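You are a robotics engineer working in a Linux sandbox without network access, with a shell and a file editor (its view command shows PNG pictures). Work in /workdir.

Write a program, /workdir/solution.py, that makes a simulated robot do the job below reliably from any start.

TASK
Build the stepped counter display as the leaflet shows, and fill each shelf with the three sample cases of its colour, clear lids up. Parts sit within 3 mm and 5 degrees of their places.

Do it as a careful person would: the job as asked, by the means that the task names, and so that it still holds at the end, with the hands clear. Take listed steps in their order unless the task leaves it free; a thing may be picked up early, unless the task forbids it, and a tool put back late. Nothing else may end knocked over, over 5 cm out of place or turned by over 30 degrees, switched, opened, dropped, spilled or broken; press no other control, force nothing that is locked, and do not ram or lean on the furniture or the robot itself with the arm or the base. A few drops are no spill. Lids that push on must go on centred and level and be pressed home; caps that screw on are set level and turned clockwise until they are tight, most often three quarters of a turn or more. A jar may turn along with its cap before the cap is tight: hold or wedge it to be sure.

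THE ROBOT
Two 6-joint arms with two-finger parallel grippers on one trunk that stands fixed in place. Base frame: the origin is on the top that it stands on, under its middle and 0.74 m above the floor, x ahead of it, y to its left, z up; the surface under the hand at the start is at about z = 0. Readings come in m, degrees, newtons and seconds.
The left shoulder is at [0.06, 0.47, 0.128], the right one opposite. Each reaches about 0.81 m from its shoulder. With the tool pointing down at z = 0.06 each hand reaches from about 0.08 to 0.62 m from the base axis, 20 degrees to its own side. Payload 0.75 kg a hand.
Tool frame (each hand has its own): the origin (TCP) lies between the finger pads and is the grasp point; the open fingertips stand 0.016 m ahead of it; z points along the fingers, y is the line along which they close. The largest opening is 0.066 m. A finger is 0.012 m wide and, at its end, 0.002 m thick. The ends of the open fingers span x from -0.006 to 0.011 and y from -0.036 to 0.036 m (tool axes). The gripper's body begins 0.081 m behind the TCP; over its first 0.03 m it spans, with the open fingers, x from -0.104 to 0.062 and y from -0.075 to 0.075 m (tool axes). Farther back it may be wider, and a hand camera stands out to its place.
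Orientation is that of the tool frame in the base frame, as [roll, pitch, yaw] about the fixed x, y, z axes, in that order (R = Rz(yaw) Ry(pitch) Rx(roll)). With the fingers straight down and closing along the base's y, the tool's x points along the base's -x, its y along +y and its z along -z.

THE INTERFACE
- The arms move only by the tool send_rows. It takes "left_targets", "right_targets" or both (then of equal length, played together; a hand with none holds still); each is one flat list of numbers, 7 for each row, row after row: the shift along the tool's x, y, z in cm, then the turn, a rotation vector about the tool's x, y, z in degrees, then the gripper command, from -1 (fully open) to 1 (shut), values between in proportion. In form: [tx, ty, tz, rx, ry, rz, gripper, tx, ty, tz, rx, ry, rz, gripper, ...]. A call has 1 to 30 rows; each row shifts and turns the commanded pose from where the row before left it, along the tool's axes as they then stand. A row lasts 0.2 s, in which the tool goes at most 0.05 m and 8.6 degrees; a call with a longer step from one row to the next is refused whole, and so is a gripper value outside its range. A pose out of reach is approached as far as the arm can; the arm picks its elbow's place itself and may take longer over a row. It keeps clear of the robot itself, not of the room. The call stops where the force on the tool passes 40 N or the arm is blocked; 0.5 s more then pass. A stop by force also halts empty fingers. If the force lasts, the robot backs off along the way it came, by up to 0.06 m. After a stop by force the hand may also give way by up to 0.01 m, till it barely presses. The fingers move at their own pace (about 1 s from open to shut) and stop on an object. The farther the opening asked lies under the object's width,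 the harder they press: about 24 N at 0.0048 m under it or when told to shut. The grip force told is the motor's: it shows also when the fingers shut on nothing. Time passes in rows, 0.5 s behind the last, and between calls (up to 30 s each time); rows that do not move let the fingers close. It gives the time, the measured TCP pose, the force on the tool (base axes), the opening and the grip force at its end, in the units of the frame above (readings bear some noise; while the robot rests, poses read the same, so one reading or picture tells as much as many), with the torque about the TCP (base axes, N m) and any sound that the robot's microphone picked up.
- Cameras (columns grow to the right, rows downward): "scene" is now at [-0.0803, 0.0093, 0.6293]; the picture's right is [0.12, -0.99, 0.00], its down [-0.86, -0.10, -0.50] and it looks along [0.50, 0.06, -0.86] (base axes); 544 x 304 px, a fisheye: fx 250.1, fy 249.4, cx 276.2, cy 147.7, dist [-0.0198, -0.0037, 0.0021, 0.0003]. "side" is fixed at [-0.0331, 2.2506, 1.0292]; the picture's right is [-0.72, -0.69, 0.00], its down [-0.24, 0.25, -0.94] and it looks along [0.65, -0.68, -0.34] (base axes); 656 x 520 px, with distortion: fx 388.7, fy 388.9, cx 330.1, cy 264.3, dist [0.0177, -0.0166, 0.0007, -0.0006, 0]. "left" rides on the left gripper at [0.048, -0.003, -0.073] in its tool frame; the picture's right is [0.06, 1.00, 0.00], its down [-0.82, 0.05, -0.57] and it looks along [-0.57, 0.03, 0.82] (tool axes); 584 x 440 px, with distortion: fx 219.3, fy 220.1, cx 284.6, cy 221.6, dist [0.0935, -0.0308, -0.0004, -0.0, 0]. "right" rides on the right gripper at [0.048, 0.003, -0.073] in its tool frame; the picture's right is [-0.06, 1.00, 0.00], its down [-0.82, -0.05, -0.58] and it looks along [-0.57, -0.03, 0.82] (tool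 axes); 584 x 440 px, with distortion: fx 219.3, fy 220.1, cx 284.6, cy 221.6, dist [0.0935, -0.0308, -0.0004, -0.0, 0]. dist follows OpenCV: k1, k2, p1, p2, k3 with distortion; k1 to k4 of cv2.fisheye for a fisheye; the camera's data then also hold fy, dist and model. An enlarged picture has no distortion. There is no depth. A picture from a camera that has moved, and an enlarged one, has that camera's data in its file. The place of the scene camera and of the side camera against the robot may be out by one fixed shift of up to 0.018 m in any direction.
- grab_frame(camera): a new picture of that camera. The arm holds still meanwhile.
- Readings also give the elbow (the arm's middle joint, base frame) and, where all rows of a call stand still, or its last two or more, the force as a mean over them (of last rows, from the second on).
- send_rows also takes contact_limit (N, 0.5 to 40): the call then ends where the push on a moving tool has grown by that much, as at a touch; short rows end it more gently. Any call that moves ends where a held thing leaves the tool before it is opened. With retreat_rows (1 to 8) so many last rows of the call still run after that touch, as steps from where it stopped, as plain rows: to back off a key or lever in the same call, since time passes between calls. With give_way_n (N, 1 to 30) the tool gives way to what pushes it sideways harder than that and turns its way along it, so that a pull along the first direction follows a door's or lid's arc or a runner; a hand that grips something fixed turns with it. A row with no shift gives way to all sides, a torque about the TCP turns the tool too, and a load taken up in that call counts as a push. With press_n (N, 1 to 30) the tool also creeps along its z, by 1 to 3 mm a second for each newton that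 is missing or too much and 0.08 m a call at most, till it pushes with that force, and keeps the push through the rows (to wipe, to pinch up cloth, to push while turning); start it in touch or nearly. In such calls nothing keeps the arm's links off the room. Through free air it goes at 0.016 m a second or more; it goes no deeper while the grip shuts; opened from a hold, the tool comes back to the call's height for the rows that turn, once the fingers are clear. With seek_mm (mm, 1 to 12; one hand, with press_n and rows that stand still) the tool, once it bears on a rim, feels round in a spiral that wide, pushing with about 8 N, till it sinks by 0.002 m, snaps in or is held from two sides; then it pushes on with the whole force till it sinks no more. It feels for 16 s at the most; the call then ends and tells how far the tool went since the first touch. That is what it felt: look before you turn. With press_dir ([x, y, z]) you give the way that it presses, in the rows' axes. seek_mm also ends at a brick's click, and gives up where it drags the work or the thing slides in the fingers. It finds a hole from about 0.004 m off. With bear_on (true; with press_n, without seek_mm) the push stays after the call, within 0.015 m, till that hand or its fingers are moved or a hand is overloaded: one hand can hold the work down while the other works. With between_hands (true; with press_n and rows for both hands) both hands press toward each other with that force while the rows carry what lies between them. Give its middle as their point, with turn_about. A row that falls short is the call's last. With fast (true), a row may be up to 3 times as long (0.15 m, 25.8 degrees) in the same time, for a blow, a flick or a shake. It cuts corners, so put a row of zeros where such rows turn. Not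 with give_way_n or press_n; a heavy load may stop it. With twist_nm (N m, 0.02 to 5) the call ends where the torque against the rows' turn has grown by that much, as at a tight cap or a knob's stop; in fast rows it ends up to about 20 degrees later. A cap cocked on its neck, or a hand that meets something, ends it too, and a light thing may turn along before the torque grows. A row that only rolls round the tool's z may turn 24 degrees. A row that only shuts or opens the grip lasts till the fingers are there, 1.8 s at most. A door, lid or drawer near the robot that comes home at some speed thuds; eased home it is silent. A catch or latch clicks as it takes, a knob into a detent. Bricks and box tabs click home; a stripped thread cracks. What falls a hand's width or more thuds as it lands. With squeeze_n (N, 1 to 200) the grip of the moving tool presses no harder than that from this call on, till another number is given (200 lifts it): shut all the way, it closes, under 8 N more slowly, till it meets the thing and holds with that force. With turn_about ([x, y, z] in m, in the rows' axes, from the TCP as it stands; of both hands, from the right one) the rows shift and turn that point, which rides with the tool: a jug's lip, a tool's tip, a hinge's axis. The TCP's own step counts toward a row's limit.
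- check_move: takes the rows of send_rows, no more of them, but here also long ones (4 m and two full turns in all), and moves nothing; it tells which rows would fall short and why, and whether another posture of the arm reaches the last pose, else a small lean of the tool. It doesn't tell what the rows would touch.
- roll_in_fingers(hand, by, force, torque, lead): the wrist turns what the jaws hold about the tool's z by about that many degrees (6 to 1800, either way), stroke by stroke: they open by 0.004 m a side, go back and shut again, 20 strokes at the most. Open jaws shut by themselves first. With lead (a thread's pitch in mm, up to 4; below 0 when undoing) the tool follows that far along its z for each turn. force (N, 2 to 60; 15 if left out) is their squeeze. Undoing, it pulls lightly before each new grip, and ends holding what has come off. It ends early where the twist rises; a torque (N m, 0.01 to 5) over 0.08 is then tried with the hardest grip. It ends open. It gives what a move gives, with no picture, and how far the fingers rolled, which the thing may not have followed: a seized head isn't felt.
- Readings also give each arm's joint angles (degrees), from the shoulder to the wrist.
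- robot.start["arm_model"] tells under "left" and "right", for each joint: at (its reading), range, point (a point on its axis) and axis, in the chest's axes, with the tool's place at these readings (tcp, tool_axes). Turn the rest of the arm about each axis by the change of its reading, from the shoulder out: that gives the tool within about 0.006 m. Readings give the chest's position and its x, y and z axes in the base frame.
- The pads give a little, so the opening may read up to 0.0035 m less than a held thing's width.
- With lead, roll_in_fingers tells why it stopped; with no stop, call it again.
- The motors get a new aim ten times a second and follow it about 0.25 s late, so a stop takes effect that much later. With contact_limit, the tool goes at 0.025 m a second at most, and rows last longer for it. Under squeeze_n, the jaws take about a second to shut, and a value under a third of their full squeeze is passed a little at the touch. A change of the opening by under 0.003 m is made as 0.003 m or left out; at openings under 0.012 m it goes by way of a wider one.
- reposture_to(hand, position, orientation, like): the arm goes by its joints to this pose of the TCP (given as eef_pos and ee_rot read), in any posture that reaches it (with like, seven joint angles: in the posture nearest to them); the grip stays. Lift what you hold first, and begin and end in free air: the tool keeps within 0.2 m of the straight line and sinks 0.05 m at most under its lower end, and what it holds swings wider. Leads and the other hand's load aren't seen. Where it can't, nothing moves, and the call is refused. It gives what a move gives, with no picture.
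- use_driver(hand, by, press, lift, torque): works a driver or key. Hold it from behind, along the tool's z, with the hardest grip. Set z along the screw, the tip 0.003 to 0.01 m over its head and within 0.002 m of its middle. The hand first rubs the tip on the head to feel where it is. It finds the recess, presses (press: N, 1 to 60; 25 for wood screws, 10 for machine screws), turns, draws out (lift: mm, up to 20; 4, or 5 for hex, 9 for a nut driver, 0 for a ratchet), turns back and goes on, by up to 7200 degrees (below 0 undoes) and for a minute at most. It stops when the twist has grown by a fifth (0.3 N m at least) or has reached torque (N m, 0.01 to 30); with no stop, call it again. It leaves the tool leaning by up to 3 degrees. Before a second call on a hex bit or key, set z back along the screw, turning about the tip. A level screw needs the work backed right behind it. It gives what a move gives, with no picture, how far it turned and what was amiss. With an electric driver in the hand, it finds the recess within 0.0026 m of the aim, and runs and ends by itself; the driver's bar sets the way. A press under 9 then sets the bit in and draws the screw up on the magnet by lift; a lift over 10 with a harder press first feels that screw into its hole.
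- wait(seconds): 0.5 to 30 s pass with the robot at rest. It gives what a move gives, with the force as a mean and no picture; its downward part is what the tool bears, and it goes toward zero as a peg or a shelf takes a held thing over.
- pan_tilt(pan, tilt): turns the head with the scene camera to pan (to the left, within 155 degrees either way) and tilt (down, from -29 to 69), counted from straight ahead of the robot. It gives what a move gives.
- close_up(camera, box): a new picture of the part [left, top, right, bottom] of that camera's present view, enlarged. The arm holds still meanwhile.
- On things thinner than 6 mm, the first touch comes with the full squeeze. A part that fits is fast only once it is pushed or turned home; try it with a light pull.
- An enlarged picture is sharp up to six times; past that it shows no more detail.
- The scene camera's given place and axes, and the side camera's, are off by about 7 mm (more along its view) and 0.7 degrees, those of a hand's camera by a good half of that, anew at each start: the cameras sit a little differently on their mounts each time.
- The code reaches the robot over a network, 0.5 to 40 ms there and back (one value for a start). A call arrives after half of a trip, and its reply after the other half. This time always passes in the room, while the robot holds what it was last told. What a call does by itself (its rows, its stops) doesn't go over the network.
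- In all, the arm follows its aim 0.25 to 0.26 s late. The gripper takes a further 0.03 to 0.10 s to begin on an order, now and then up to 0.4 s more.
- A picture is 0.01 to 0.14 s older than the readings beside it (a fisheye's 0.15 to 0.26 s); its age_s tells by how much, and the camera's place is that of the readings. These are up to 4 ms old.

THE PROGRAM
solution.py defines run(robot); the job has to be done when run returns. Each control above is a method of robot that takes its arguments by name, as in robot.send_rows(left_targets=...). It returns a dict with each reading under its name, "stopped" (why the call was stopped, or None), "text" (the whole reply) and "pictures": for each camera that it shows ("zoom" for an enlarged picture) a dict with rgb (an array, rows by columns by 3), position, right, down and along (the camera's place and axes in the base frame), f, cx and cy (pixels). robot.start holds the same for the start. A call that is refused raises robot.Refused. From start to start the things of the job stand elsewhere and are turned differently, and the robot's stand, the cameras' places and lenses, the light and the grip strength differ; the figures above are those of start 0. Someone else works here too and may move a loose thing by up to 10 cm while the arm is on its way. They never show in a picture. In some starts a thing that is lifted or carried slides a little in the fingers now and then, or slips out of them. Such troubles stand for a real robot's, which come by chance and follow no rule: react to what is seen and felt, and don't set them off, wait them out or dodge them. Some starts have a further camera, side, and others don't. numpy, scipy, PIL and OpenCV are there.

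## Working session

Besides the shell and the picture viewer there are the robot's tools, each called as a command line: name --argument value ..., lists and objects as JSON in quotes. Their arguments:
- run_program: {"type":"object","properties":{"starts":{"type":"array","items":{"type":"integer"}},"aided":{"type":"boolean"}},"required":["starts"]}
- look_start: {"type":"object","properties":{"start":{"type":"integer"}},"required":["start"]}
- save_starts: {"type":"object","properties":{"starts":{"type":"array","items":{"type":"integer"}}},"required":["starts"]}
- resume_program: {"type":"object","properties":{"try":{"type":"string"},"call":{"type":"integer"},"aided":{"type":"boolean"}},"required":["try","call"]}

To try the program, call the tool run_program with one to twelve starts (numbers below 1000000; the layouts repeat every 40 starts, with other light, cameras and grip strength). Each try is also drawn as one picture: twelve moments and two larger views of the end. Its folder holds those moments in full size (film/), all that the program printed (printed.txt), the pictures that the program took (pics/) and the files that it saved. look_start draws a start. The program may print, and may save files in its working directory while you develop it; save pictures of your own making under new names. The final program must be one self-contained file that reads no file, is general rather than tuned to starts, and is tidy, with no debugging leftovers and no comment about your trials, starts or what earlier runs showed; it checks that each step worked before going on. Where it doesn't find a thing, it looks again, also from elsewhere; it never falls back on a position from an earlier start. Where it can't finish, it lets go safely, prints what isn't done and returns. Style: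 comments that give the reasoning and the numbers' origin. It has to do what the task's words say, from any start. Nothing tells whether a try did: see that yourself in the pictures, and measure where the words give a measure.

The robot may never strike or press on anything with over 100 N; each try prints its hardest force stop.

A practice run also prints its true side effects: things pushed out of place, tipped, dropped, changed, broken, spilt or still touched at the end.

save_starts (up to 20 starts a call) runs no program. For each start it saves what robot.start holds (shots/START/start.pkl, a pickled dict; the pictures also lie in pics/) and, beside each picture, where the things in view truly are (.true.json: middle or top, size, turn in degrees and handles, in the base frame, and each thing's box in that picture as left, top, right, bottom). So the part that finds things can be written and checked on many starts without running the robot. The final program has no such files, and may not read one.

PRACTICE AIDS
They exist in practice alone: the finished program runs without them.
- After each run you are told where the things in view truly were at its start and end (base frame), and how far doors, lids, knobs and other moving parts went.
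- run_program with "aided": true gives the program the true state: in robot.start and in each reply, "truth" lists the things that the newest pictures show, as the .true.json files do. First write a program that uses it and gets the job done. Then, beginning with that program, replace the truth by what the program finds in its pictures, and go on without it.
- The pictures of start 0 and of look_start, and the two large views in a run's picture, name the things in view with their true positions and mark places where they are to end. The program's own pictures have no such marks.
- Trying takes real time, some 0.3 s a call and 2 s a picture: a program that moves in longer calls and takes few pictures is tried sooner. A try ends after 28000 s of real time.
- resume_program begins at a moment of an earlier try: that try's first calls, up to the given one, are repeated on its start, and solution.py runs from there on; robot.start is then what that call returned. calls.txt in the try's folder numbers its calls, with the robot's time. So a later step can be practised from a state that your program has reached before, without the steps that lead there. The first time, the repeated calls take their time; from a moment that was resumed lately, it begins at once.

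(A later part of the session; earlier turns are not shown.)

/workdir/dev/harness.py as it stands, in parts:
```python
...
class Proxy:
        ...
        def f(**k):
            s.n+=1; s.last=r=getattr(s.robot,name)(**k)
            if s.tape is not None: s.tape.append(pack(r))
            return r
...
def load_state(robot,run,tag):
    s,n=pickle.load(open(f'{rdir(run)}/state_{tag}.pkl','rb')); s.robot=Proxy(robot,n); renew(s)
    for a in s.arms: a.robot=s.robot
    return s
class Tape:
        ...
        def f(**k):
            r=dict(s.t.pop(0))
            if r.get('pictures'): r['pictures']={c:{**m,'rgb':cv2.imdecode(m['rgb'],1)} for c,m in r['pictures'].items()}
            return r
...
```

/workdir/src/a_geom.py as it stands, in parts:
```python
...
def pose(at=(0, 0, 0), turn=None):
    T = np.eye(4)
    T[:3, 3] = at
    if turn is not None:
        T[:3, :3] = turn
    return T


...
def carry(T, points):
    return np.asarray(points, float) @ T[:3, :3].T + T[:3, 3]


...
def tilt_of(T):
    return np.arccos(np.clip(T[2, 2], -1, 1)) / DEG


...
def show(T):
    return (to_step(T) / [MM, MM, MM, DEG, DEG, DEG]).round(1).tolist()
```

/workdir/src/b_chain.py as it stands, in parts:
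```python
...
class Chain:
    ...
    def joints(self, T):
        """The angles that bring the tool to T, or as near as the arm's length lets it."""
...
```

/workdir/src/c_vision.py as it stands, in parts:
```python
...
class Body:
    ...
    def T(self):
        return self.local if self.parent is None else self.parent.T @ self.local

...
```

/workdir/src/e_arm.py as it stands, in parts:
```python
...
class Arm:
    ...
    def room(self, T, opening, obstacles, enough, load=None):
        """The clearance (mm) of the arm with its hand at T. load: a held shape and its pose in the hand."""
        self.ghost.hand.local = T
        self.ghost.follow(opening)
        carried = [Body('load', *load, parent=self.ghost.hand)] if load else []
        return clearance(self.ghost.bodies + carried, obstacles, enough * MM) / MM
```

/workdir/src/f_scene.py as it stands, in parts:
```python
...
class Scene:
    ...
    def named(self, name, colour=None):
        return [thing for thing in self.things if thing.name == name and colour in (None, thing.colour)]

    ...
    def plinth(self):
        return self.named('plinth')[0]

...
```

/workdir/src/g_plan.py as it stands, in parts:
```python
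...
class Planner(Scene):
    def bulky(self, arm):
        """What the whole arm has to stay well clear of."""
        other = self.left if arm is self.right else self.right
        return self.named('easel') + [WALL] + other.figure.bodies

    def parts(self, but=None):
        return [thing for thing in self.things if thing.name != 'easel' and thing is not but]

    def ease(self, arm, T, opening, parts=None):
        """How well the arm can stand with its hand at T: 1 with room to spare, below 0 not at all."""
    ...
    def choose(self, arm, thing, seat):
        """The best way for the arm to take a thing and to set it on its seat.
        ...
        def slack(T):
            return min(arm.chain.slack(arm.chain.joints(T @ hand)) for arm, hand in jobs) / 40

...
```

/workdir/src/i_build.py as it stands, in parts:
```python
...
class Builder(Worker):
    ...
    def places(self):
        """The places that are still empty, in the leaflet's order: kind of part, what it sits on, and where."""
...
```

```bash
cd /workdir; dev/lg 39:0 'stand|stroke|now|FILL|TROUBLE|PLACED|STATE|^at |opening|easel|look|GONE' 200 | head -90
```

```text
easel [301.9  73.4   0. ] -7.9 0.65
STATE 1 call 20
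refind easel None q0.63 c1.00 [0.1 -9.2 0.2 0.0 -0.1 0.1] 
stand 0.52 [450.0 20.0 0.0 0.0 0.0 -60.0] -69.74500298838592
stroke right [-39.5 -88.0 27.5 -180.0 0.0 0.0] 7 7
look right plinth q0.65 all0.65 [[5 50 52]]  hand [5.6 -9.0 -4.4 1.0 -4.0 -4.5] 
look right plinth q0.77 all0.77 [[65 64 65]]  hand [2.1 -10.3 -2.7 -0.4 -3.3 -5.1] 
at plinth [0.3 0.8 -0.6 0.2 0.7 -0.1]
opening 18.3
  now [447.6 13.4 0.0 0.0 0.0 -60.1] 0.07296140725301825
STATE 2 call 57
FILL cheek wood [0.0 -88.0 9.0] left 0.88 [523.1 194.2 4.0 0.0 0.0 0.1] [-37.8 0.0 64.5 0.0 172.0 0.0]
look left cheek q0.67 all0.66 [[16 134 134]]  hand [7.0 8.8 -1.5 2.9 1.6 -0.2] 
look left cheek q0.67 all0.71 [[151 151 150]]  hand [7.4 8.7 -0.2 2.6 1.6 -0.3] 
at cheek [0.9 -0.3 0.7 0.1 -0.5 0.2]
opening 5.0
look left plinth q0.76 all0.71 [[175] [42 41 30] [91 92 92]] held0.59 hand [10.5 -2.8 -1.4 3.3 -0.6 0.3] [-0.3 0.2 0.1 -0.6 -0.2 0.0]
look left plinth q0.70 all0.66 [[130] [44 44] [87 86]] held0.60 hand [10.2 -2.2 -1.4 3.4 -0.6 0.1] [-0.1 0.1 0.1 -0.3 -0.0 -0.2]
look left plinth q0.67 all0.63 [[94] [41 41] [60 60]] held0.54 hand [10.3 -2.2 -1.3 3.4 -0.6 -0.1] [-0.1 0.1 0.0 -0.2 -0.2 0.2]
look left cheek q0.54 all0.63 [[120] [58 59] [63 71 71]]  hand [10.0 -2.6 -1.4 3.3 -0.5 0.1] 
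PLACED cheek wood [-0.3 -0.1 0.2 -0.0 -0.1 0.0] 0.5 0.2
STATE 3 call 106
FILL cheek wood [0.0 88.0 9.0] left 0.91 [523.0 241.8 4.0 -0.0 -0.0 -0.2] [-40.1 0.0 64.6 0.0 164.0 0.0]
look left cheek q0.77 all0.63 [[82 85 66]]  hand [8.9 9.2 0.1 2.2 1.0 -0.6] 
look left cheek q0.70 all0.61 [[74 75 61]]  hand [8.2 10.1 -0.4 2.3 1.3 -0.8] 
at cheek [-0.2 1.3 0.2 -0.2 0.1 -0.6]
opening 5.0
look left plinth q0.89 all0.80 [[169] [42 51 48] [43 75 73]] held0.69 hand [9.6 -1.7 -5.9 2.2 -2.1 -0.2] [-0.4 0.3 1.2 -0.1 0.8 -0.4]
look left plinth q0.79 all0.75 [[137] [46 48 48] [70 70]] held0.67 hand [10.2 -1.2 -4.7 2.5 -2.1 -0.7] [-0.8 -0.2 0.9 -0.4 0.3 0.6]
look left plinth q0.80 all0.74 [[144] [49 42 42] [45 45 44]] held0.64 hand [9.8 -1.3 -4.8 2.1 -2.7 -0.4] [-0.2 0.2 1.3 -0.0 1.0 -0.3]
look left cheek q0.65 all0.74 [[151] [33 33 34] [77 78 78]]  hand [9.6 -1.7 -4.7 2.6 -1.6 -0.1] 
PLACED cheek wood [-0.5 -0.3 0.2 0.0 -0.2 -0.0] 0.7 0.2
STATE 4 call 159
refind easel None q0.63 c1.00 [0.2 13.9 -0.1 -0.0 -0.2 -0.1] 
stand 0.37 [450.0 10.0 0.0 0.0 0.0 130.0] -169.83868742424409
stroke right [37.4 -88.0 27.9 -176.1 0.0 37.4] 10 17
look right plinth q0.61 all0.63 [[12 78 35]]  hand [-10.1 2.8 6.0 -0.5 1.0 -6.3] 
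look right plinth q0.56 all0.61 [[41 70 58]]  hand [-9.1 3.8 7.7 -0.1 1.1 -5.3] 
at plinth [0.5 0.2 0.0 0.3 -0.5 1.3]
opening 18.4
  now [448.9 13.7 0.0 -0.0 -0.0 -160.3] -69.70666837618847
stroke right [4.5 88.0 27.5 0.0 180.0 0.0] 7 7
look right plinth q0.34 all0.40 [[13 22 25] [30 27]]  hand [11.0 -12.0 -12.0 2.8 0.4 -6.4] 
TROUBLE the plinth is not where it was
STATE 5 call 199
refind easel None q0.66 c1.00 [-0.3 -4.2 0.1 0.1 -0.2 0.1] 
refind easel None q0.65 c1.00 [0.0 4.7 -0.1 0.1 -0.2 0.0] 
stand 0.38 [450.0 10.0 0.0 0.0 0.0 130.0] -69.70292413777975
stroke right [4.5 88.0 27.5 0.0 180.0 0.0] 7 7
look right plinth q0.43 all0.47 [[17 33 33] [37 32]]  hand [11.8 -12.5 -13.8 1.1 0.6 -5.9] 
look right plinth q0.56 all0.54 [[30 43 43]]  hand [11.1 -12.3 -10.2 -1.5 -0.5 -5.0] 
at plinth [1.0 -0.7 -7.7 0.1 0.6 -0.3]
TROUBLE the fingers do not get round the plinth
STATE 6 call 236
refind easel None q0.62 c1.00 [0.1 -14.1 -0.1 0.1 -0.2 -0.0] 
refind easel None q0.65 c1.00 [0.0 8.9 0.1 0.1 -0.2 0.0] 
stand 0.39 [450.0 10.0 0.0 0.0 0.0 130.0] -69.7498646412945
stroke right [4.5 88.0 27.5 0.0 180.0 0.0] 7 7
look right plinth q0.55 all0.56 [[17 42 11]]  hand [10.2 -13.5 -9.1 -3.7 -1.8 -4.9] 
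look right plinth q0.46 all0.53 [[35 45 47]]  hand [13.4 -14.8 -8.1 -6.0 -3.0 -5.0] 
at plinth [0.9 0.7 -6.0 0.3 0.8 0.2]
TROUBLE the fingers do not get round the plinth
STATE 7 call 277
refind easel None q0.63 c1.00 [0.3 4.9 -0.2 0.1 -0.2 -0.0] 
refind easel None q0.64 c1.00 [0.1 -5.1 -0.4 0.0 -0.2 -0.0] 
stand 0.38 [450.0 10.0 0.0 0.0 0.0 130.0] -69.76130415830681
stroke right [4.5 88.0 27.5 0.0 180.0 0.0] 7 7
look right plinth q0.52 all0.48 [[54 18 19]]  hand [11.6 -13.3 -9.5 -2.5 -1.7 -4.8] 
look right plinth q0.44 all0.41 [[35 33 34]]  hand [11.6 -12.6 -9.6 -1.8 -1.0 -4.7] 
at plinth [2.1 -0.6 -7.6 1.6 2.3 -0.1]
TROUBLE the fingers do not get round the plinth
STATE 8 call 316
refind easel None q0.62 c1.00 [-0.2 5.0 -0.1 0.1 -0.2 0.0] 
refind easel None q0.64 c1.00 [0.6 -5.1 -0.3 0.1 -0.3 -0.0] 
stand 0.37 [450.0 10.0 0.0 0.0 0.0 130.0] -69.81242339348478
stroke right [4.5 88.0 27.5 0.0 180.0 0.0] 7 7
look right plinth q0.52 all0.45 [[37 19 5]]  hand [11.4 -12.8 -8.5 -2.2 -2.1 -4.9] 
look right plinth q0.51 all0.55 [[47 50 51]]  hand [10.5 -13.7 -7.7 -4.4 -2.2 -5.0] 
at plinth [1.8 -0.1 -5.5 -0.0 0.5 -0.6]
TROUBLE the fingers do not get round the plinth
STATE 9 call 355
refind easel None q0.65 c1.00 [-1.3 0.3 -0.1 0.1 -0.1 0.2] 
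refind easel None q0.63 c1.00 [0.5 5.6 -0.1 0.1 -0.2 -0.0] 
stand 0.38 [450.0 10.0 0.0 0.0 0.0 130.0] -69.83964679975156
stroke right [4.5 88.0 27.5 0.0 180.0 0.0] 7 7
look right plinth q0.61 all0.55 [[53 48 50]]  hand [11.2 -12.8 -7.5 -2.1 -2.2 -5.0] 
look right plinth q0.65 all0.58 [[56 49 53]]  hand [9.8 -12.6 -4.8 -1.9 -2.7 -5.0] 
at plinth [1.1 0.0 -3.1 0.5 -0.1 -0.6]
opening 24.0
TROUBLE the fingers missed the plinth
```

```bash
cd /workdir; for s in 10 3 5; do echo == $s; dev/lg 39:$s 'stand|stroke|now|FILL|TROUBLE|PLACED|STATE|^at plinth|easel|GONE' 170 | head -42; done
```

```text
== 10
easel [291.6  45.1   0.2] 0.0 0.61
STATE 1 call 20
refind easel None q0.62 c1.00 [-0.4 -0.6 0.3 0.0 0.0 -0.0] 
stand 0.64 [440.0 10.0 0.0 0.0 0.0 -60.0] -63.949044217392625
stroke left [1.1 88.0 28.1 0.0 168.0 0.0] 7 7
at plinth [-0.1 -0.6 0.7 -0.4 -0.3 0.1]
  now [454.2 25.8 0.0 0.0 0.0 -60.2] 0.22091005212106296
stroke right [-4.5 -88.0 27.5 -180.0 0.0 0.0] 2 2
at plinth [0.5 -0.1 -1.2 -0.5 0.1 0.2]
  now [442.8 10.4 0.0 0.0 0.0 -60.4] 0.43661625693745165
STATE 2 call 72
FILL cheek wood [0.0 -88.0 9.0] left 0.94 [542.1 193.6 4.0 0.0 0.0 0.3] [-37.8 0.0 64.5 0.0 172.0 0.0]
PLACED cheek wood [-1.2 0.2 1.3 1.2 0.3 0.0] 1.8 1.2
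STATE 3 call 146
FILL cheek wood [0.0 88.0 9.0] left 0.94 [541.6 242.0 4.0 0.0 -0.0 0.2] [-37.8 0.0 64.5 0.0 172.0 0.0]
PLACED cheek wood [-0.7 0.2 0.6 1.4 0.1 0.2] 1.3 1.4
STATE 4 call 219
refind easel None q0.65 c1.00 [0.0 0.5 -0.1 0.1 -0.2 0.2] 
stand 0.35 [500.0 10.0 0.0 0.0 0.0 130.0] -170.05259311186865
stroke right [37.4 -88.0 27.9 -176.1 0.0 37.4] 9 18
at plinth [-0.7 0.6 0.7 0.6 0.0 -0.4]
  now [493.9 16.1 0.0 -0.0 -0.0 -141.3] -88.67315116322953
stroke right [33.9 88.0 28.1 -179.0 0.0 18.8] 9 9
at plinth [0.1 0.6 -0.4 -0.0 0.2 0.1]
  now [501.8 16.2 0.0 0.0 0.0 135.4] -5.428913173033777
STATE 5 call 277
FILL shelf pink [60.0 0.0 33.0] right 0 [561.0 -276.8 4.0 0.0 0.0 167.8] False
TROUBLE no hand can slide the shelf
STATE 6 call 277
refind easel None q0.64 c1.00 [-0.3 -0.5 0.1 0.1 -0.2 -0.1] 
FILL shelf pink [60.0 0.0 33.0] right 0 [561.0 -276.8 4.0 0.0 0.0 167.8] False
TROUBLE no hand can slide the shelf
STATE 7 call 289
refind easel None q0.65 c1.00 [0.4 0.3 -0.2 0.1 -0.2 0.1] 
FILL shelf pink [60.0 0.0 33.0] right 0 [561.0 -276.8 4.0 0.0 0.0 167.8] False
TROUBLE no hand can slide the shelf
STATE 8 call 301
refind easel None q0.63 c1.00 [-0.2 -0.7 -0.1 0.0 -0.2 -0.2] 
FILL shelf pink [60.0 0.0 33.0] right 0 [561.0 -276.8 4.0 0.0 0.0 167.8] False
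TROUBLE no hand can slide the shelf
STATE 9 call 313
refind easel None q0.53 c1.00 [7.9 0.1 -0.1 0.1 -0.2 0.1] 
== 3
easel [303.3 -88.4  -0.3] 6.5 0.64
STATE 1 call 21
refind easel None q0.69 c1.00 [-0.0 7.3 0.1 -0.1 -0.0 -0.0] 
stand 0.23 [440.0 -50.0 0.0 0.0 0.0 -60.0] -56.1825250737476
stroke right [39.5 88.0 27.5 0.0 180.0 0.0] 6 6
at plinth [0.1 -0.2 -0.5 0.2 -0.1 -0.2]
  now [443.1 -49.5 0.0 0.0 0.0 120.6] -0.6221694124429149
STATE 2 call 55
FILL cheek wood [0.0 -88.0 9.0] left 0.82 [531.7 169.9 4.0 0.0 0.0 -1.2] [-25.1 0.0 58.6 0.0 164.0 0.0]
PLACED cheek wood [-0.8 -0.1 0.2 -0.1 -0.1 0.2] 0.9 0.2
STATE 3 call 105
FILL cheek wood [0.0 88.0 9.0] left 0.91 [530.9 121.8 4.0 0.0 -0.0 -1.0] [-40.1 0.0 64.6 0.0 164.0 0.0]
PLACED cheek wood [0.2 0.1 -0.4 -0.1 -0.0 -0.1] 0.4 0.1
STATE 4 call 179
refind easel None q0.67 c1.00 [-0.1 -12.5 0.0 -0.1 -0.1 -0.0] 
stand 0.13 [440.0 -50.0 0.0 0.0 0.0 120.0] 179.41517031035005
stroke right [-4.5 -88.0 27.5 -180.0 0.0 0.0] 8 18
at plinth [-0.5 0.0 0.0 0.7 0.4 -0.4]
  now [446.8 -49.3 0.0 0.0 0.0 18.8] 101.2135199118024
stroke left [65.5 88.0 27.5 -180.0 0.0 0.0] 11 11
at plinth [-0.2 -0.5 0.7 0.1 -0.3 0.4]
  now [445.3 -54.4 0.0 0.0 0.0 119.2] 0.7803532843367691
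STATE 5 call 241
FILL shelf pink [60.0 0.0 33.0] right 0 [536.3 -359.0 4.0 0.0 0.0 6.4] False
TROUBLE no hand can bring the pink shelf to its place
STATE 6 call 241
refind easel None q0.67 c1.00 [0.3 12.5 -0.4 -0.0 -0.1 -0.0] 
refind easel None q0.67 c1.00 [-0.5 -11.9 -0.1 -0.0 -0.1 0.0] 
stand 0.13 [440.0 -50.0 0.0 0.0 0.0 120.0] 0.7623033861021895
STATE 7 call 263
FILL shelf pink [60.0 0.0 33.0] right 0 [536.3 -359.0 4.0 0.0 0.0 6.4] False
TROUBLE no hand can bring the pink shelf to its place
STATE 8 call 263
refind easel None q0.64 c1.00 [0.3 11.8 -0.1 -0.0 -0.1 -0.0] 
refind easel None q0.66 c1.00 [-0.3 0.6 -0.0 -0.0 -0.1 0.1] 
stand 0.13 [440.0 -50.0 0.0 0.0 0.0 120.0] 0.7649796538704834
STATE 9 call 285
FILL shelf pink [60.0 0.0 33.0] right 0 [536.3 -359.0 4.0 0.0 0.0 6.4] False
TROUBLE no hand can bring the pink shelf to its place
STATE 10 call 285
refind easel None q0.46 c1.00 [-4.1 -18.1 -0.5 -0.0 -0.1 -2.5] 
refind easel None q0.46 c1.00 [-2.3 -0.7 0.2 -0.0 0.1 -0.2] 
== 5
easel [297.9  13.4  -0.3] 6.2 0.69
STATE 1 call 22
refind easel None q0.67 c1.00 [-0.2 0.1 0.4 0.1 -0.0 0.0] 
stand 0.55 [450.0 -0.0 0.0 0.0 0.0 -60.0] -66.47354320058862
stroke left [-37.4 88.0 27.9 0.0 156.0 0.0] 12 12
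at plinth [-0.5 0.9 -0.0 1.4 -0.6 -0.4]
TROUBLE the fingers missed the plinth
STATE 2 call 49
refind easel None q0.65 c1.00 [-0.1 0.1 -0.1 0.1 -0.2 -0.0] 
refind easel None q0.65 c1.00 [-0.2 -0.3 -0.0 0.1 -0.2 -0.0] 
stand 0.52 [450.0 -0.0 0.0 0.0 0.0 -60.0] -66.50208804440989
stroke left [-37.4 88.0 27.9 0.0 156.0 0.0] 12 12
at plinth [1.4 0.9 2.0 0.4 0.4 0.4]
TROUBLE the fingers missed the plinth
STATE 3 call 87
refind easel None q0.66 c1.00 [0.2 0.0 -0.1 0.1 -0.2 0.0] 
refind easel None q0.65 c1.00 [-0.2 0.2 -0.1 0.1 -0.2 -0.0] 
stand 0.52 [450.0 -0.0 0.0 0.0 0.0 -60.0] -66.50472621914875
stroke left [-37.4 88.0 27.9 0.0 156.0 0.0] 12 12
at plinth [0.6 -0.1 0.2 1.0 -0.1 -0.8]
TROUBLE the fingers missed the plinth
STATE 4 call 124
refind easel None q0.65 c1.00 [0.2 -0.5 -0.1 0.1 -0.2 -0.0] 
refind easel None q0.67 c1.00 [0.0 0.5 -0.2 0.1 -0.2 0.0] 
stand 0.52 [450.0 -0.0 0.0 0.0 0.0 -60.0] -66.51015168128738
stroke left [-37.4 88.0 27.9 0.0 156.0 0.0] 12 12
at plinth [0.5 0.4 -0.7 0.0 0.2 0.2]
TROUBLE the fingers missed the plinth
STATE 5 call 160
refind easel None q0.65 c1.00 [0.0 -0.2 -0.1 0.1 -0.2 0.0] 
refind easel None q0.67 c1.00 [-0.0 -0.5 -0.1 0.1 -0.2 0.0] 
stand 0.52 [450.0 -0.0 0.0 0.0 0.0 -60.0] -66.68804944072964
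stroke left [-2.4 88.0 27.9 0.0 156.0 0.0] 8 8
at plinth [0.6 -1.1 1.0 0.5 -0.1 0.7]
  now [457.3 9.0 0.0 0.0 0.0 -59.4] -0.6479070355012553
stroke right [4.5 -88.0 27.5 0.0 180.0 -0.0] 1 1
at plinth [-0.7 -0.0 -1.2 0.1 0.0 -0.4]
  now [450.4 -1.7 0.0 0.0 0.0 -59.9] -0.14198130969919376
STATE 6 call 228
FILL cheek wood [0.0 -88.0 9.0] left 0.94 [537.0 220.1 4.0 0.0 0.0 -0.6] [-37.8 0.0 64.5 0.0 172.0 0.0]
PLACED cheek wood [0.7 0.4 -0.0 0.2 -0.2 -0.2] 0.5 0.3
STATE 7 call 307
```

```bash
cd /workdir; cat > dev/why.py <<'E'
# why.py RUN:start STATE name colour : why choose() finds no way
from harness import *
import i_build
from i_build import *
class R:
    start=None; Refused=Exception
s=load_state(R(),sys.argv[1],sys.argv[2])
name,colour,base,seat=s.places()[0]; print(name,colour,'plinth',show(s.plinth.T))
for t in s.things: 
    if t.name in('easel','tray','header','shelf','holder'): print(t.name,t.colour,show(t.T))
def detail(arm,T,op,parts):
    sl=arm.chain.slack(arm.chain.joints(T))
    if sl<0: return f'slack {sl:.0f}'
    rb=min((arm.room(T,op,[b],28),b.name) for b in s.bulky(arm)); rp=min((arm.room(T,op,[b],5),b.name) for b in parts)
    return f'slack {sl:.0f} bulky {rb[0]:.0f} {rb[1]} parts {rp[0]:.1f} {rp[1]}'
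for part in [p for p in s.named(name,colour) if p.seat is None]:
  for arm in s.arms[::-1][:int(sys.argv[3]) if len(sys.argv)>3 else 1]:
    _,ops,ways=GRIPS[name]
    for hold,cost in ways[::int(sys.argv[4]) if len(sys.argv)>4 else 2]:
        a=max((s.ease(arm,part.T@f@hold,ops[-1]),detail(arm,part.T@f@hold,ops[-1],s.parts())) for f in part.shape.alike)
        b=max((s.ease(arm,base.T@seat@f@hold,ops[-1],s.parts(part)),detail(arm,base.T@seat@f@hold,ops[-1],s.parts(part))) for f in part.shape.alike)
        print(arm.name,(carry(hold,TIP)/MM).round(0),round(tilt_of(hold@pose(turn=rot('x',180)))*np.sign(cost<.25 or -1)),'| take',a[1],'| set',b[1])
E
cd dev; python3 why.py 39:10 5 1 3; python3 why.py 39:3 5 1 3;  dev/lg 39:5 'opening' | head -5
```

```text
shelf pink plinth [501.8, 16.2, 0.0, 0.0, 0.0, 135.4]
shelf yellow [633.2, -292.4, 4.0, 0.0, 0.0, 167.8]
shelf pink [561.0, -276.8, 4.0, 0.0, 0.0, 167.8]
holder None [538.0, 189.4, 6.8, 0.0, 0.2, 0.5]
holder None [537.6, 237.4, 6.8, 0.0, 0.2, 0.5]
easel None [291.2, 44.9, 0.0, 0.0, 0.0, 0.2]
tray None [536.0, 308.3, 4.0, 0.0, 0.0, 0.4]
holder None [432.5, -248.8, 3.8, -1.1, 0.0, 167.5]
header blue [428.2, -248.2, 4.0, 0.0, 0.0, 167.8]
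shelf teal [488.9, -261.3, 4.0, 0.0, 0.0, 167.7]
tray None [536.7, -271.2, 4.0, 0.0, 0.0, 167.7]
right [0. 0. 3.] -30 | take slack 33 bulky 28 easel parts -0.8 tray | set slack 4 bulky 28 easel parts 5.0 case
right [0. 0. 4.] -15 | take slack 31 bulky 28 easel parts -1.9 tray | set slack -11
shelf pink plinth [445.3, -54.4, 0.0, 0.0, 0.0, 119.2]
shelf yellow [609.9, -350.7, 4.0, 0.0, 0.0, 6.5]
shelf pink [536.3, -359.0, 4.0, 0.0, 0.0, 6.4]
holder None [527.9, 165.8, 6.6, 0.1, 0.2, -1.1]
holder None [527.0, 117.9, 6.5, 0.1, 0.2, -1.0]
easel None [303.7, -93.6, 0.0, 0.0, 0.0, 6.4]
tray None [528.0, 236.4, 4.0, 0.0, 0.0, -1.1]
holder None [402.0, -373.3, 5.7, -0.1, -0.2, 6.2]
header blue [401.8, -374.3, 4.0, 0.0, 0.0, 6.5]
shelf teal [463.5, -367.4, 4.0, 0.0, 0.0, 6.5]
tray None [509.9, -359.8, 4.0, 0.0, 0.0, 6.4]
right [0. 0. 3.] -30 | take slack 32 bulky 28 easel parts -0.8 tray | set slack 29 bulky 16 easel parts 5.0 case
right [0. 0. 4.] -15 | take slack 34 bulky 28 easel parts -1.9 tray | set slack 21 bulky 13 easel parts 5.0 caseTraceback (most recent call last):
  File "/workdir/dev/why.py", line 22, in <module>
    print(arm.name,(carry(hold,TIP)/MM).round(0),round(tilt_of(hold@pose(turn=rot('x',180)))*np.sign(cost<.25 or -1)),'| take',a[1],'| set',b[1])
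                                                                                             ~~~~~~~^^^^^^^^^^^^^^^^
numpy._core._exceptions._UFuncNoLoopError: ufunc 'sign' did not contain a loop with signature matching types <class 'numpy.dtypes.BoolDType'> -> None
Traceback (most recent call last):
  File "/workdir/dev/why.py", line 22, in <module>
    print(arm.name,(carry(hold,TIP)/MM).round(0),round(tilt_of(hold@pose(turn=rot('x',180)))*np.sign(cost<.25 or -1)),'| take',a[1],'| set',b[1])
                                                                                             ~~~~~~~^^^^^^^^^^^^^^^^
numpy._core._exceptions._UFuncNoLoopError: ufunc 'sign' did not contain a loop with signature matching types <class 'numpy.dtypes.BoolDType'> -> None
bash: dev/lg: No such file or directory
```

```bash
cd /workdir; cat src/d_shapes.py; cat src/b_chain.py
```

```text
from c_vision import *


# ------------------------------------------------------------------ the things (mm, measured in enlarged pictures)

CHEEK_Y = 88  # grooves and slots lie this far from the middle
BOARD, RIDGE = 9, 21  # heights of the plinth's board and of the ridges that hold the grooves
STEPS = {'pink': (60, 24), 'teal': (8, 46), 'yellow': (-44, 68)}  # the leaflet's order; tab's x and tread's height
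POCKETS, POCKET_FLOOR, SHELF_TOP = (54, -54, 0), 4, 9.9  # the middle one is filled last
FORK_X, FORK_FLOOR, TONGUE = -77, 82, 10
TRAY_FLOOR = 4
WORN = 0.35  # the wooden parts' edges are rounded, so they show this much lower


def plinth_shape():
    """x runs along the grooves."""
    s = Shape(turns=2)
    s.ring(96, 103, 0)
    s.ring(96, 103, BOARD - 2 * WORN, 'in')
    s.posts(96, 103, 0, BOARD)
    s.box((-96, 96), (-103, 103), (0, BOARD - 2 * WORN))
    for y in (-CHEEK_Y, CHEEK_Y):
        s.ring(92.7, 9.4, BOARD, 'out', 6.5, (0, y))
        s.ring(92.7, 9.3, RIDGE - WORN, 'in', 6.5, (0, y))
        s.ring(88.4, 4.9, RIDGE - WORN, None, 0, (0, y))
        s.ring(86.4, 3.25, 18.4, 'out', 0, (0, y))
        for k in (-1, 1):
            wall = [(3.25, BOARD), (3.25, 18.4), (4.9, RIDGE - WORN), (9.3, RIDGE - WORN), (9.3, BOARD)]
            s.hull([(x, y + k * w, z) for x in (-88, 88) for w, z in wall])
            s.hull([(k * x, y + m * w, z) for m in (-1, 1) for x, w in ((88.4, 8.8), (92.7, 3.9)) for z in (BOARD, RIDGE - WORN)])
    return s


def cheek_shape():
    """x points to the low end."""
    s = Shape()
    outline = [(-86, 0), (86, 0)]
    for x, tread in STEPS.values():
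        tread -= WORN
        tab = [(x + 8.8, tread), (x + 8.8, tread + 7), (x + 7.1, tread + 10),
               (x - 7.1, tread + 10), (x - 8.8, tread + 7), (x - 8.8, tread)]
        outline += [(x + 26, tread), *tab, (x - 26, tread)]
        s.box((-86, x + 26), (-3, 3), (0, tread))
        s.hull([(a, y, z) for a, z in tab for y in (-3, 3)])
    s.box((-86, -70), (-3, 3), (0, FORK_FLOOR))
    for k, end in ((1, -70), (-1, -86)):
        prong = [(end, 102 - WORN), (FORK_X + k * 3.65, 102 - WORN), (FORK_X + k * 2.55, 99), (FORK_X + k * 2.55, FORK_FLOOR)]
        outline += prong[::k]
        s.hull([(x, y, z) for x, z in prong + [(end, FORK_FLOOR)] for y in (-3, 3)])
    for (x, z), (x2, z2) in zip(outline, outline[1:] + outline[:1]):
        s.line((x, -3, z), (x, 3, z))
        for y in (-3, 3):
            s.line((x, y, z), (x2, y, z2), (0, -y * (z == z2 > 0), 0))
    return s


def shelf_shape():
    """y runs along the shelf."""
    s = Shape(turns=2)
    s.ring(24, 100, 0, 'up')
    s.ring(24, 100, SHELF_TOP, 'in')
    s.posts(24, 100, 0, SHELF_TOP)
    s.box((-24, 24), (-100, 100), (0, POCKET_FLOOR))
    for y in POCKETS:
        s.ring(18.2, 18.2, SHELF_TOP, 'out', 0, (0, y))
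        s.ring(18.2, 18.2, POCKET_FLOOR, None, 0, (0, y))
    for k in (-1, 1):
        s.ring(9.5, 3.55, SHELF_TOP, 'out', 0, (0, k * (CHEEK_Y + 0.1)))
        s.box((k * 18.2, k * 24), (-100, 100), (0, SHELF_TOP))
        s.box((-24, 24), (k * 18.2, k * 35.8), (0, SHELF_TOP))
        s.box((-24, 24), (k * 72.2, k * 100), (0, SHELF_TOP))
    return s


def case_shape():
    """A coloured base under a clear lid, each 9 high and bevelled at its outer face."""
    s = Shape(turns=4)
    for half, z, rich in ((17.5, 2.2, 'up'), (17.5, 9, 'in'), (16.4, 9, 'out'), (17.5, 16, None), (15.5, 18, None)):
        s.ring(half, half, z, rich, half - 12.65)
    corners = [(a * x, b * y) for a in (-1, 1) for b in (-1, 1) for x, y in ((17.5, 14.5), (14.5, 17.5))]
    s.hull([(x, y, z) for x, y in corners for z in (0, 9)])
    s.hull([(x, y, z) for x, y in corners for z in (9, 18)], clear=True)
    return s


def header_shape():
    """y runs along the sign, which is printed on both faces. Its tongue goes between the cheeks."""
    s = Shape(turns=2)
    tongue = [(-84.2, TONGUE), (-84.2, 3), (-82.5, 0), (82.5, 0), (84.2, 3), (84.2, TONGUE)]
    top = list(rounded(100, 37.5, 7.4)[:8] + (0, 37.5))
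    rim, panel = np.array(top + [(-100, TONGUE)] + tongue + [(100, TONGUE)]), rounded(90, 24.3) + (0, 46.3)
    for x, outline in product((-2, 2), (rim, panel)):
        for a, b in zip(outline, np.roll(outline, -1, 0)):
            s.line((x, *a), (x, *b), np.cross((1, 0, 0), (0, *(b - a))) * (outline is panel))
    s.hull([(x, y, z) for y, z in rim[[0, 3, 4, 7, 8, -1]] for x in (-2, 2)])
    s.hull([(x, y, z) for y, z in tongue for x in (-2, 2)])
    s.painted = np.array(list(product((0,), range(-84, 85, 8), range(36, 65, 4)))) * MM
    return s


def tray_shape(half_y):
    s = Shape(turns=2)
    s.ring(140, half_y, 0, None, 12)
    s.ring(138.5, half_y - 1.5, 10, None, 10.5)
    s.box((-140, 140), (-half_y, half_y), (0, TRAY_FLOOR))
    for k in (-1, 1):
        s.box((k * 136, k * 140), (-half_y, half_y), (0, 10))
        s.box((-140, 140), (k * (half_y - 4), k * half_y), (0, 10))
    return s


def easel_shape():
    """The leaflet's stand: a board that leans back from its foot line, on a plate, with two props."""
    s = Shape()
    s.line((-151, -213, 262), (-151, 213, 262))
    s.line((0, -213, 3), (0, 213, 3))
    s.line((-200, -213, 2), (-200, 213, 2))
    for k in (-1, 1):
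        s.line((0, k * 213, 3), (-151, k * 213, 262))
        s.line((0, k * 213, 2), (-200, k * 213, 2))
        s.line((-180, k * 131, 2), (-133, k * 131, 230))
    s.hull([(x - d, y, z) for x, z in ((0, 3), (-151, 262)) for y in (-213, 213) for d in (0, 2)])
    return s


def holder_shape(half_x, half_y, height):
    """The slotted block on a tray in which a cheek or the header stands at first."""
    s = Shape()
    s.ring(half_x, half_y, 0, None, 5)
    s.ring(half_x, half_y, height, None, 5)
    s.box((-half_x, half_x), (-half_y, half_y), (0, height))
    return s


def finger_shape(side):
    """One finger in the tool frame with the grip shut: a wedge that widens from its tip to its carriage.

    Its edges are the three that outline it in the hand's camera, fitted to that camera's pictures.
    """
    s = Shape()
    near, far = (9.55, side * 0.25, 16), (-0.55, side * 0.25, 16)
    s.line(near, far)
    s.line(far, (-12.2, side * 3.2, -19))
    s.line((10.15, side * 2.2, 13), (16.6, side * 15.95, -19))
    s.hull([(x, side * y, 16 - back) for back in (0, 60, 73) for x in (-0.8 - 0.33 * back, 9.5 + 0.28 * back)
            for y in (0.08 * back, min(1 + 0.44 * back, 27.5))])
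    s.box((-19, 24), (side * 2, side * 27.5), (-78, -57))
    return s


def hand_shape():
    """Slide rail, camera, camera bracket and motor housing in the tool frame."""
    s = Shape()
    s.box((-20, 25), (-75, 75), (-103, -78))
    s.box((36, 62), (-24, 24), (-92, -74))
    s.box((-104, 60), (-25, 25), (-140, -98))
    s.box((-30, 30), (-30, 30), (-215, -98))
    return s


def upper_arm_shape():
    s = Shape()
    s.box((-24, 24), (-50, 50), (-30, 315))
    s.box((-24, 85), (-42, 42), (275, 325))
    return s


def forearm_shape():
    s = Shape()
    s.box((-24, 24), (-46, 46), (-25, 200))
    s.box((-24, 24), (-32, 32), (200, 325))
    return s


def block_shape(xs, ys, zs):
    s = Shape()
    s.box(xs, ys, zs)
    return s
from a_geom import *


# ------------------------------------------------------------------ an arm's joints

DOWN = rot('y', 180)  # the tool's axes with the fingers straight down
TIP = np.array([4.5, 0, 16]) * MM  # middle of the fingertips in the tool frame


def grasp(tip, heading, lean):
    """The tool's pose with its fingertips at tip (mm), leaning toward the heading and closing across it.

    With a positive lean the hand's camera hangs under the fingers, with a negative one it stands above them.
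    """
    turn = rot('z', heading) @ rot('y', -lean) @ DOWN
    return pose(np.array(tip) * MM - turn @ TIP, turn)


class Chain:
    """Waist, shoulder, elbow, forearm roll, wrist pitch, wrist roll (degrees); lengths from robot.start['arm_model']."""
    UPPER, FORE, HAND = np.array([0.05955, 0, 0.3]), 0.3, 0.1998
    CRANK = np.arctan2(UPPER[0], UPPER[2]) / DEG  # the elbow's angle when the arm is straight
    # Inside the joints' ranges, and away from the straight elbow and the straight wrist, where control is poor.
    LOW, HIGH = np.array([-120, -90, 22, -150, 12, -172]), np.array([120, 68, 165, 150, 123, 172])

    def __init__(self, side):
        self.shoulder = np.array([0.06, 0.47 * side, 0.128])

    def links(self, q):
        """The poses of the upper arm, the forearm, the wrist and the tool."""
        upper = pose(self.shoulder, rot('z', q[0]) @ rot('y', q[1]))
        fore = upper @ pose(self.UPPER, rot('y', q[2]))
        wrist = fore @ pose((0, 0, self.FORE), rot('z', q[3]) @ rot('y', q[4]))
        return upper, fore, wrist, wrist @ pose((0, 0, self.HAND), rot('z', q[5]))

    def tool(self, q):
        return self.links(q)[3]

    def joints(self, T):
        """The angles that bring the tool to T, or as near as the arm's length lets it."""
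        wrist = T[:3, 3] - T[:3, 2] * self.HAND - self.shoulder
        upper = norm(self.UPPER)
        cosine = np.clip((wrist @ wrist - upper ** 2 - self.FORE ** 2) / (2 * upper * self.FORE), -1, 1)
        bend = np.arccos(cosine)
        slope = np.arctan2(norm(wrist[:2]), wrist[2]) - np.arctan2(self.FORE * np.sin(bend), upper + self.FORE * cosine)
        waist = np.arctan2(wrist[1], wrist[0])
        M = (rot('z', waist / DEG) @ rot('y', (slope + bend) / DEG)).T @ T[:3, :3]
        return np.array([waist, slope - self.CRANK * DEG, bend + self.CRANK * DEG, np.arctan2(M[1, 2], M[0, 2]),
                         np.arccos(np.clip(M[2, 2], -1, 1)), np.arctan2(M[2, 1], -M[2, 0])]) / DEG

    def slack(self, q):
        """How many degrees the nearest joint has left."""
        return min((q - self.LOW).min(), (self.HIGH - q).min())

    def between(self, start, end, step_mm, step_degrees):
        """Postures from start to end, so close that the tool makes no larger steps than these."""
        count = 1
        while True:
            postures = np.linspace(start, end, count + 1)
            poses = [self.tool(q) for q in postures]
            worst = max(max(np.divide(gap(a, b), (step_mm, step_degrees))) for a, b in zip(poses, poses[1:]))
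            if worst <= 1:
                return list(postures[1:])
            count = int(count * worst) + 1

    def raised(self, T, height):
        """T at that height, drawn in toward the shoulder as far as the arm's length demands."""
        T = shifted(T, UP * (height - T[2, 3]))
        while self.joints(T)[2] < self.LOW[2] + 8:
            T = shifted(T, unit((self.shoulder - T[:3, 3]) * (1, 1, 0)) * 2 * MM)
        return T
```

```bash
cd /workdir; dev/lg 39:5 'opening|stroke|look|^at|ov' | head -12;  grep -n "   ov" runs/039_start0/log.txt | sed -n 13,22p; dev/lg 39:5 'stand|stroke|now|FILL|TROUBLE|PLACED|STATE|^at plinth|opening|GONE' 150 | sed -n '36,100p'
```

```text
stroke left [-37.4 88.0 27.9 0.0 156.0 0.0] 12 12
look left plinth q0.46 all0.44 [[9 22 28]]  hand [15.1 -15.1 1.6 -8.2 -0.7 1.6] 
look left plinth q0.57 all0.55 [[9 38 37]]  hand [14.4 -17.1 -2.9 -7.1 -0.4 0.0] 
at plinth [-0.5 0.9 -0.0 1.4 -0.6 -0.4]
opening 26.0
stroke left [-37.4 88.0 27.9 0.0 156.0 0.0] 12 12
look left plinth q0.60 all0.57 [[44 43 43]]  hand [13.7 -14.7 -5.0 -4.6 2.5 -1.1] 
look left plinth q0.70 all0.68 [[35 45 45]]  hand [12.2 -11.7 -1.8 -3.0 4.1 -1.4] 
at plinth [1.4 0.9 2.0 0.4 0.4 0.4]
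opening 24.6
stroke left [-37.4 88.0 27.9 0.0 156.0 0.0] 12 12
look left plinth q0.59 all0.55 [[47 49 45]]  hand [10.8 -15.9 -5.2 -5.8 -0.7 -0.9] 
138:   ov 13 after call 148
141:   ov 14 after call 155
165:   ov 15 after call 172
171:   ov 16 after call 177
189:   ov 17 after call 197
231:   ov 18 after call 226
236:   ov 19 after call 230
284:   ov 20 after call 263
291:   ov 21 after call 269
340:   ov 22 after call 304
FILL cheek wood [0.0 -88.0 9.0] left 0.94 [537.0 220.1 4.0 0.0 0.0 -0.6] [-37.8 0.0 64.5 0.0 172.0 0.0]
opening 4.8
PLACED cheek wood [0.7 0.4 -0.0 0.2 -0.2 -0.2] 0.5 0.3
STATE 7 call 307
FILL cheek wood [0.0 88.0 9.0] left 0.94 [536.7 171.8 3.9 -0.0 -0.0 -0.4] [-25.1 0.0 58.6 0.0 164.0 0.0]
opening 4.8
PLACED cheek wood [-0.4 0.0 -0.2 -0.1 -0.2 0.2] 0.6 0.3
STATE 8 call 407
stand 0.36 [460.0 -10.0 0.0 0.0 0.0 140.0] -160.27396258820477
stroke right [33.9 -88.0 28.1 -179.0 0.0 18.8] 6 17
at plinth [-0.1 -0.2 -0.9 1.3 -0.3 -1.1]
opening 18.2
  now [458.4 -8.3 0.0 -0.0 -0.0 -116.4] -103.56164490930331
stroke right [65.5 88.0 27.5 -180.0 0.0 0.0] 11 11
at plinth [0.3 -0.0 -1.6 -0.3 0.2 0.0]
opening 18.2
  now [484.0 -8.6 0.0 0.0 0.0 140.2] -0.2488773967180009
stroke right [4.5 88.0 27.5 0.0 180.0 0.0] 2 2
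at plinth [-0.7 0.2 -0.8 -0.2 -0.3 0.4]
opening 18.2
  now [489.5 -12.4 0.0 0.0 0.0 140.0] 0.017038036542089685
stroke right [4.5 88.0 27.5 0.0 180.0 0.0] 2 2
at plinth [-0.4 1.7 3.1 -0.1 0.1 -0.0]
opening 18.2
  now [489.5 -13.2 0.0 0.0 0.0 139.2] 0.807395461664953
stroke right [4.5 88.0 27.5 0.0 180.0 0.0] 2 2
at plinth [-0.2 0.7 0.2 0.1 0.2 0.1]
opening 18.2
  now [485.6 -13.3 0.0 0.0 0.0 139.1] 0.9182105985319424
stroke right [4.5 88.0 27.5 0.0 180.0 0.0] 2 2
at plinth [-0.8 -0.2 0.1 0.1 0.3 0.0]
opening 18.2
  now [489.4 -13.6 0.0 0.0 0.0 139.4] 0.6343106855691332
STATE 9 call 546
FILL shelf pink [60.0 0.0 33.0] right 0 [526.8 -277.0 4.0 0.0 0.0 178.9] False
TROUBLE no hand can bring the pink shelf to its place
STATE 10 call 546
stand 0.37 [470.0 -10.0 0.0 0.0 0.0 140.0] 0.7495471349120635
stroke right [4.5 88.0 27.5 0.0 180.0 0.0] 2 2
at plinth [-0.2 -0.4 -1.4 0.2 -0.3 0.3]
opening 18.2
  now [497.9 -11.3 0.0 0.0 0.0 140.1] -0.10640338051430831
stroke right [4.5 88.0 27.5 0.0 180.0 0.0] 2 2
at plinth [-0.1 0.6 0.4 0.3 0.1 -0.0]
opening 18.2
  now [499.5 -12.9 0.0 0.0 0.0 139.6] 0.35232796910905506
stroke right [4.5 88.0 27.5 0.0 180.0 0.0] 2 2
at plinth [-0.2 -0.1 -0.7 0.2 0.3 0.1]
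opening 18.2
  now [501.1 -14.4 0.0 0.0 0.0 139.2] 0.759667761981909
stroke right [4.5 88.0 27.5 0.0 180.0 0.0] 3 3
at plinth [-0.2 0.1 0.2 0.2 0.2 -0.1]
opening 18.2
  now [495.5 -13.1 0.0 0.0 0.0 139.5] 0.4782256099195443
stroke right [4.5 88.0 27.5 0.0 180.0 0.0] 2 2
at plinth [-0.2 0.1 -0.8 0.3 0.2 -0.0]
opening 18.2
  now [496.3 -11.8 0.0 0.0 0.0 139.7] 0.2695873447748891
stroke right [4.5 88.0 27.5 0.0 180.0 0.0] 2 2
at plinth [-0.4 0.3 0.7 0.1 0.1 0.2]
opening 18.2
  now [494.8 -11.4 0.0 0.0 0.0 140.2] -0.1604624365768368
STATE 11 call 691
FILL shelf pink [60.0 0.0 33.0] right 0 [526.8 -277.0 4.0 0.0 0.0 178.9] False
TROUBLE no hand can bring the pink shelf to its place
```

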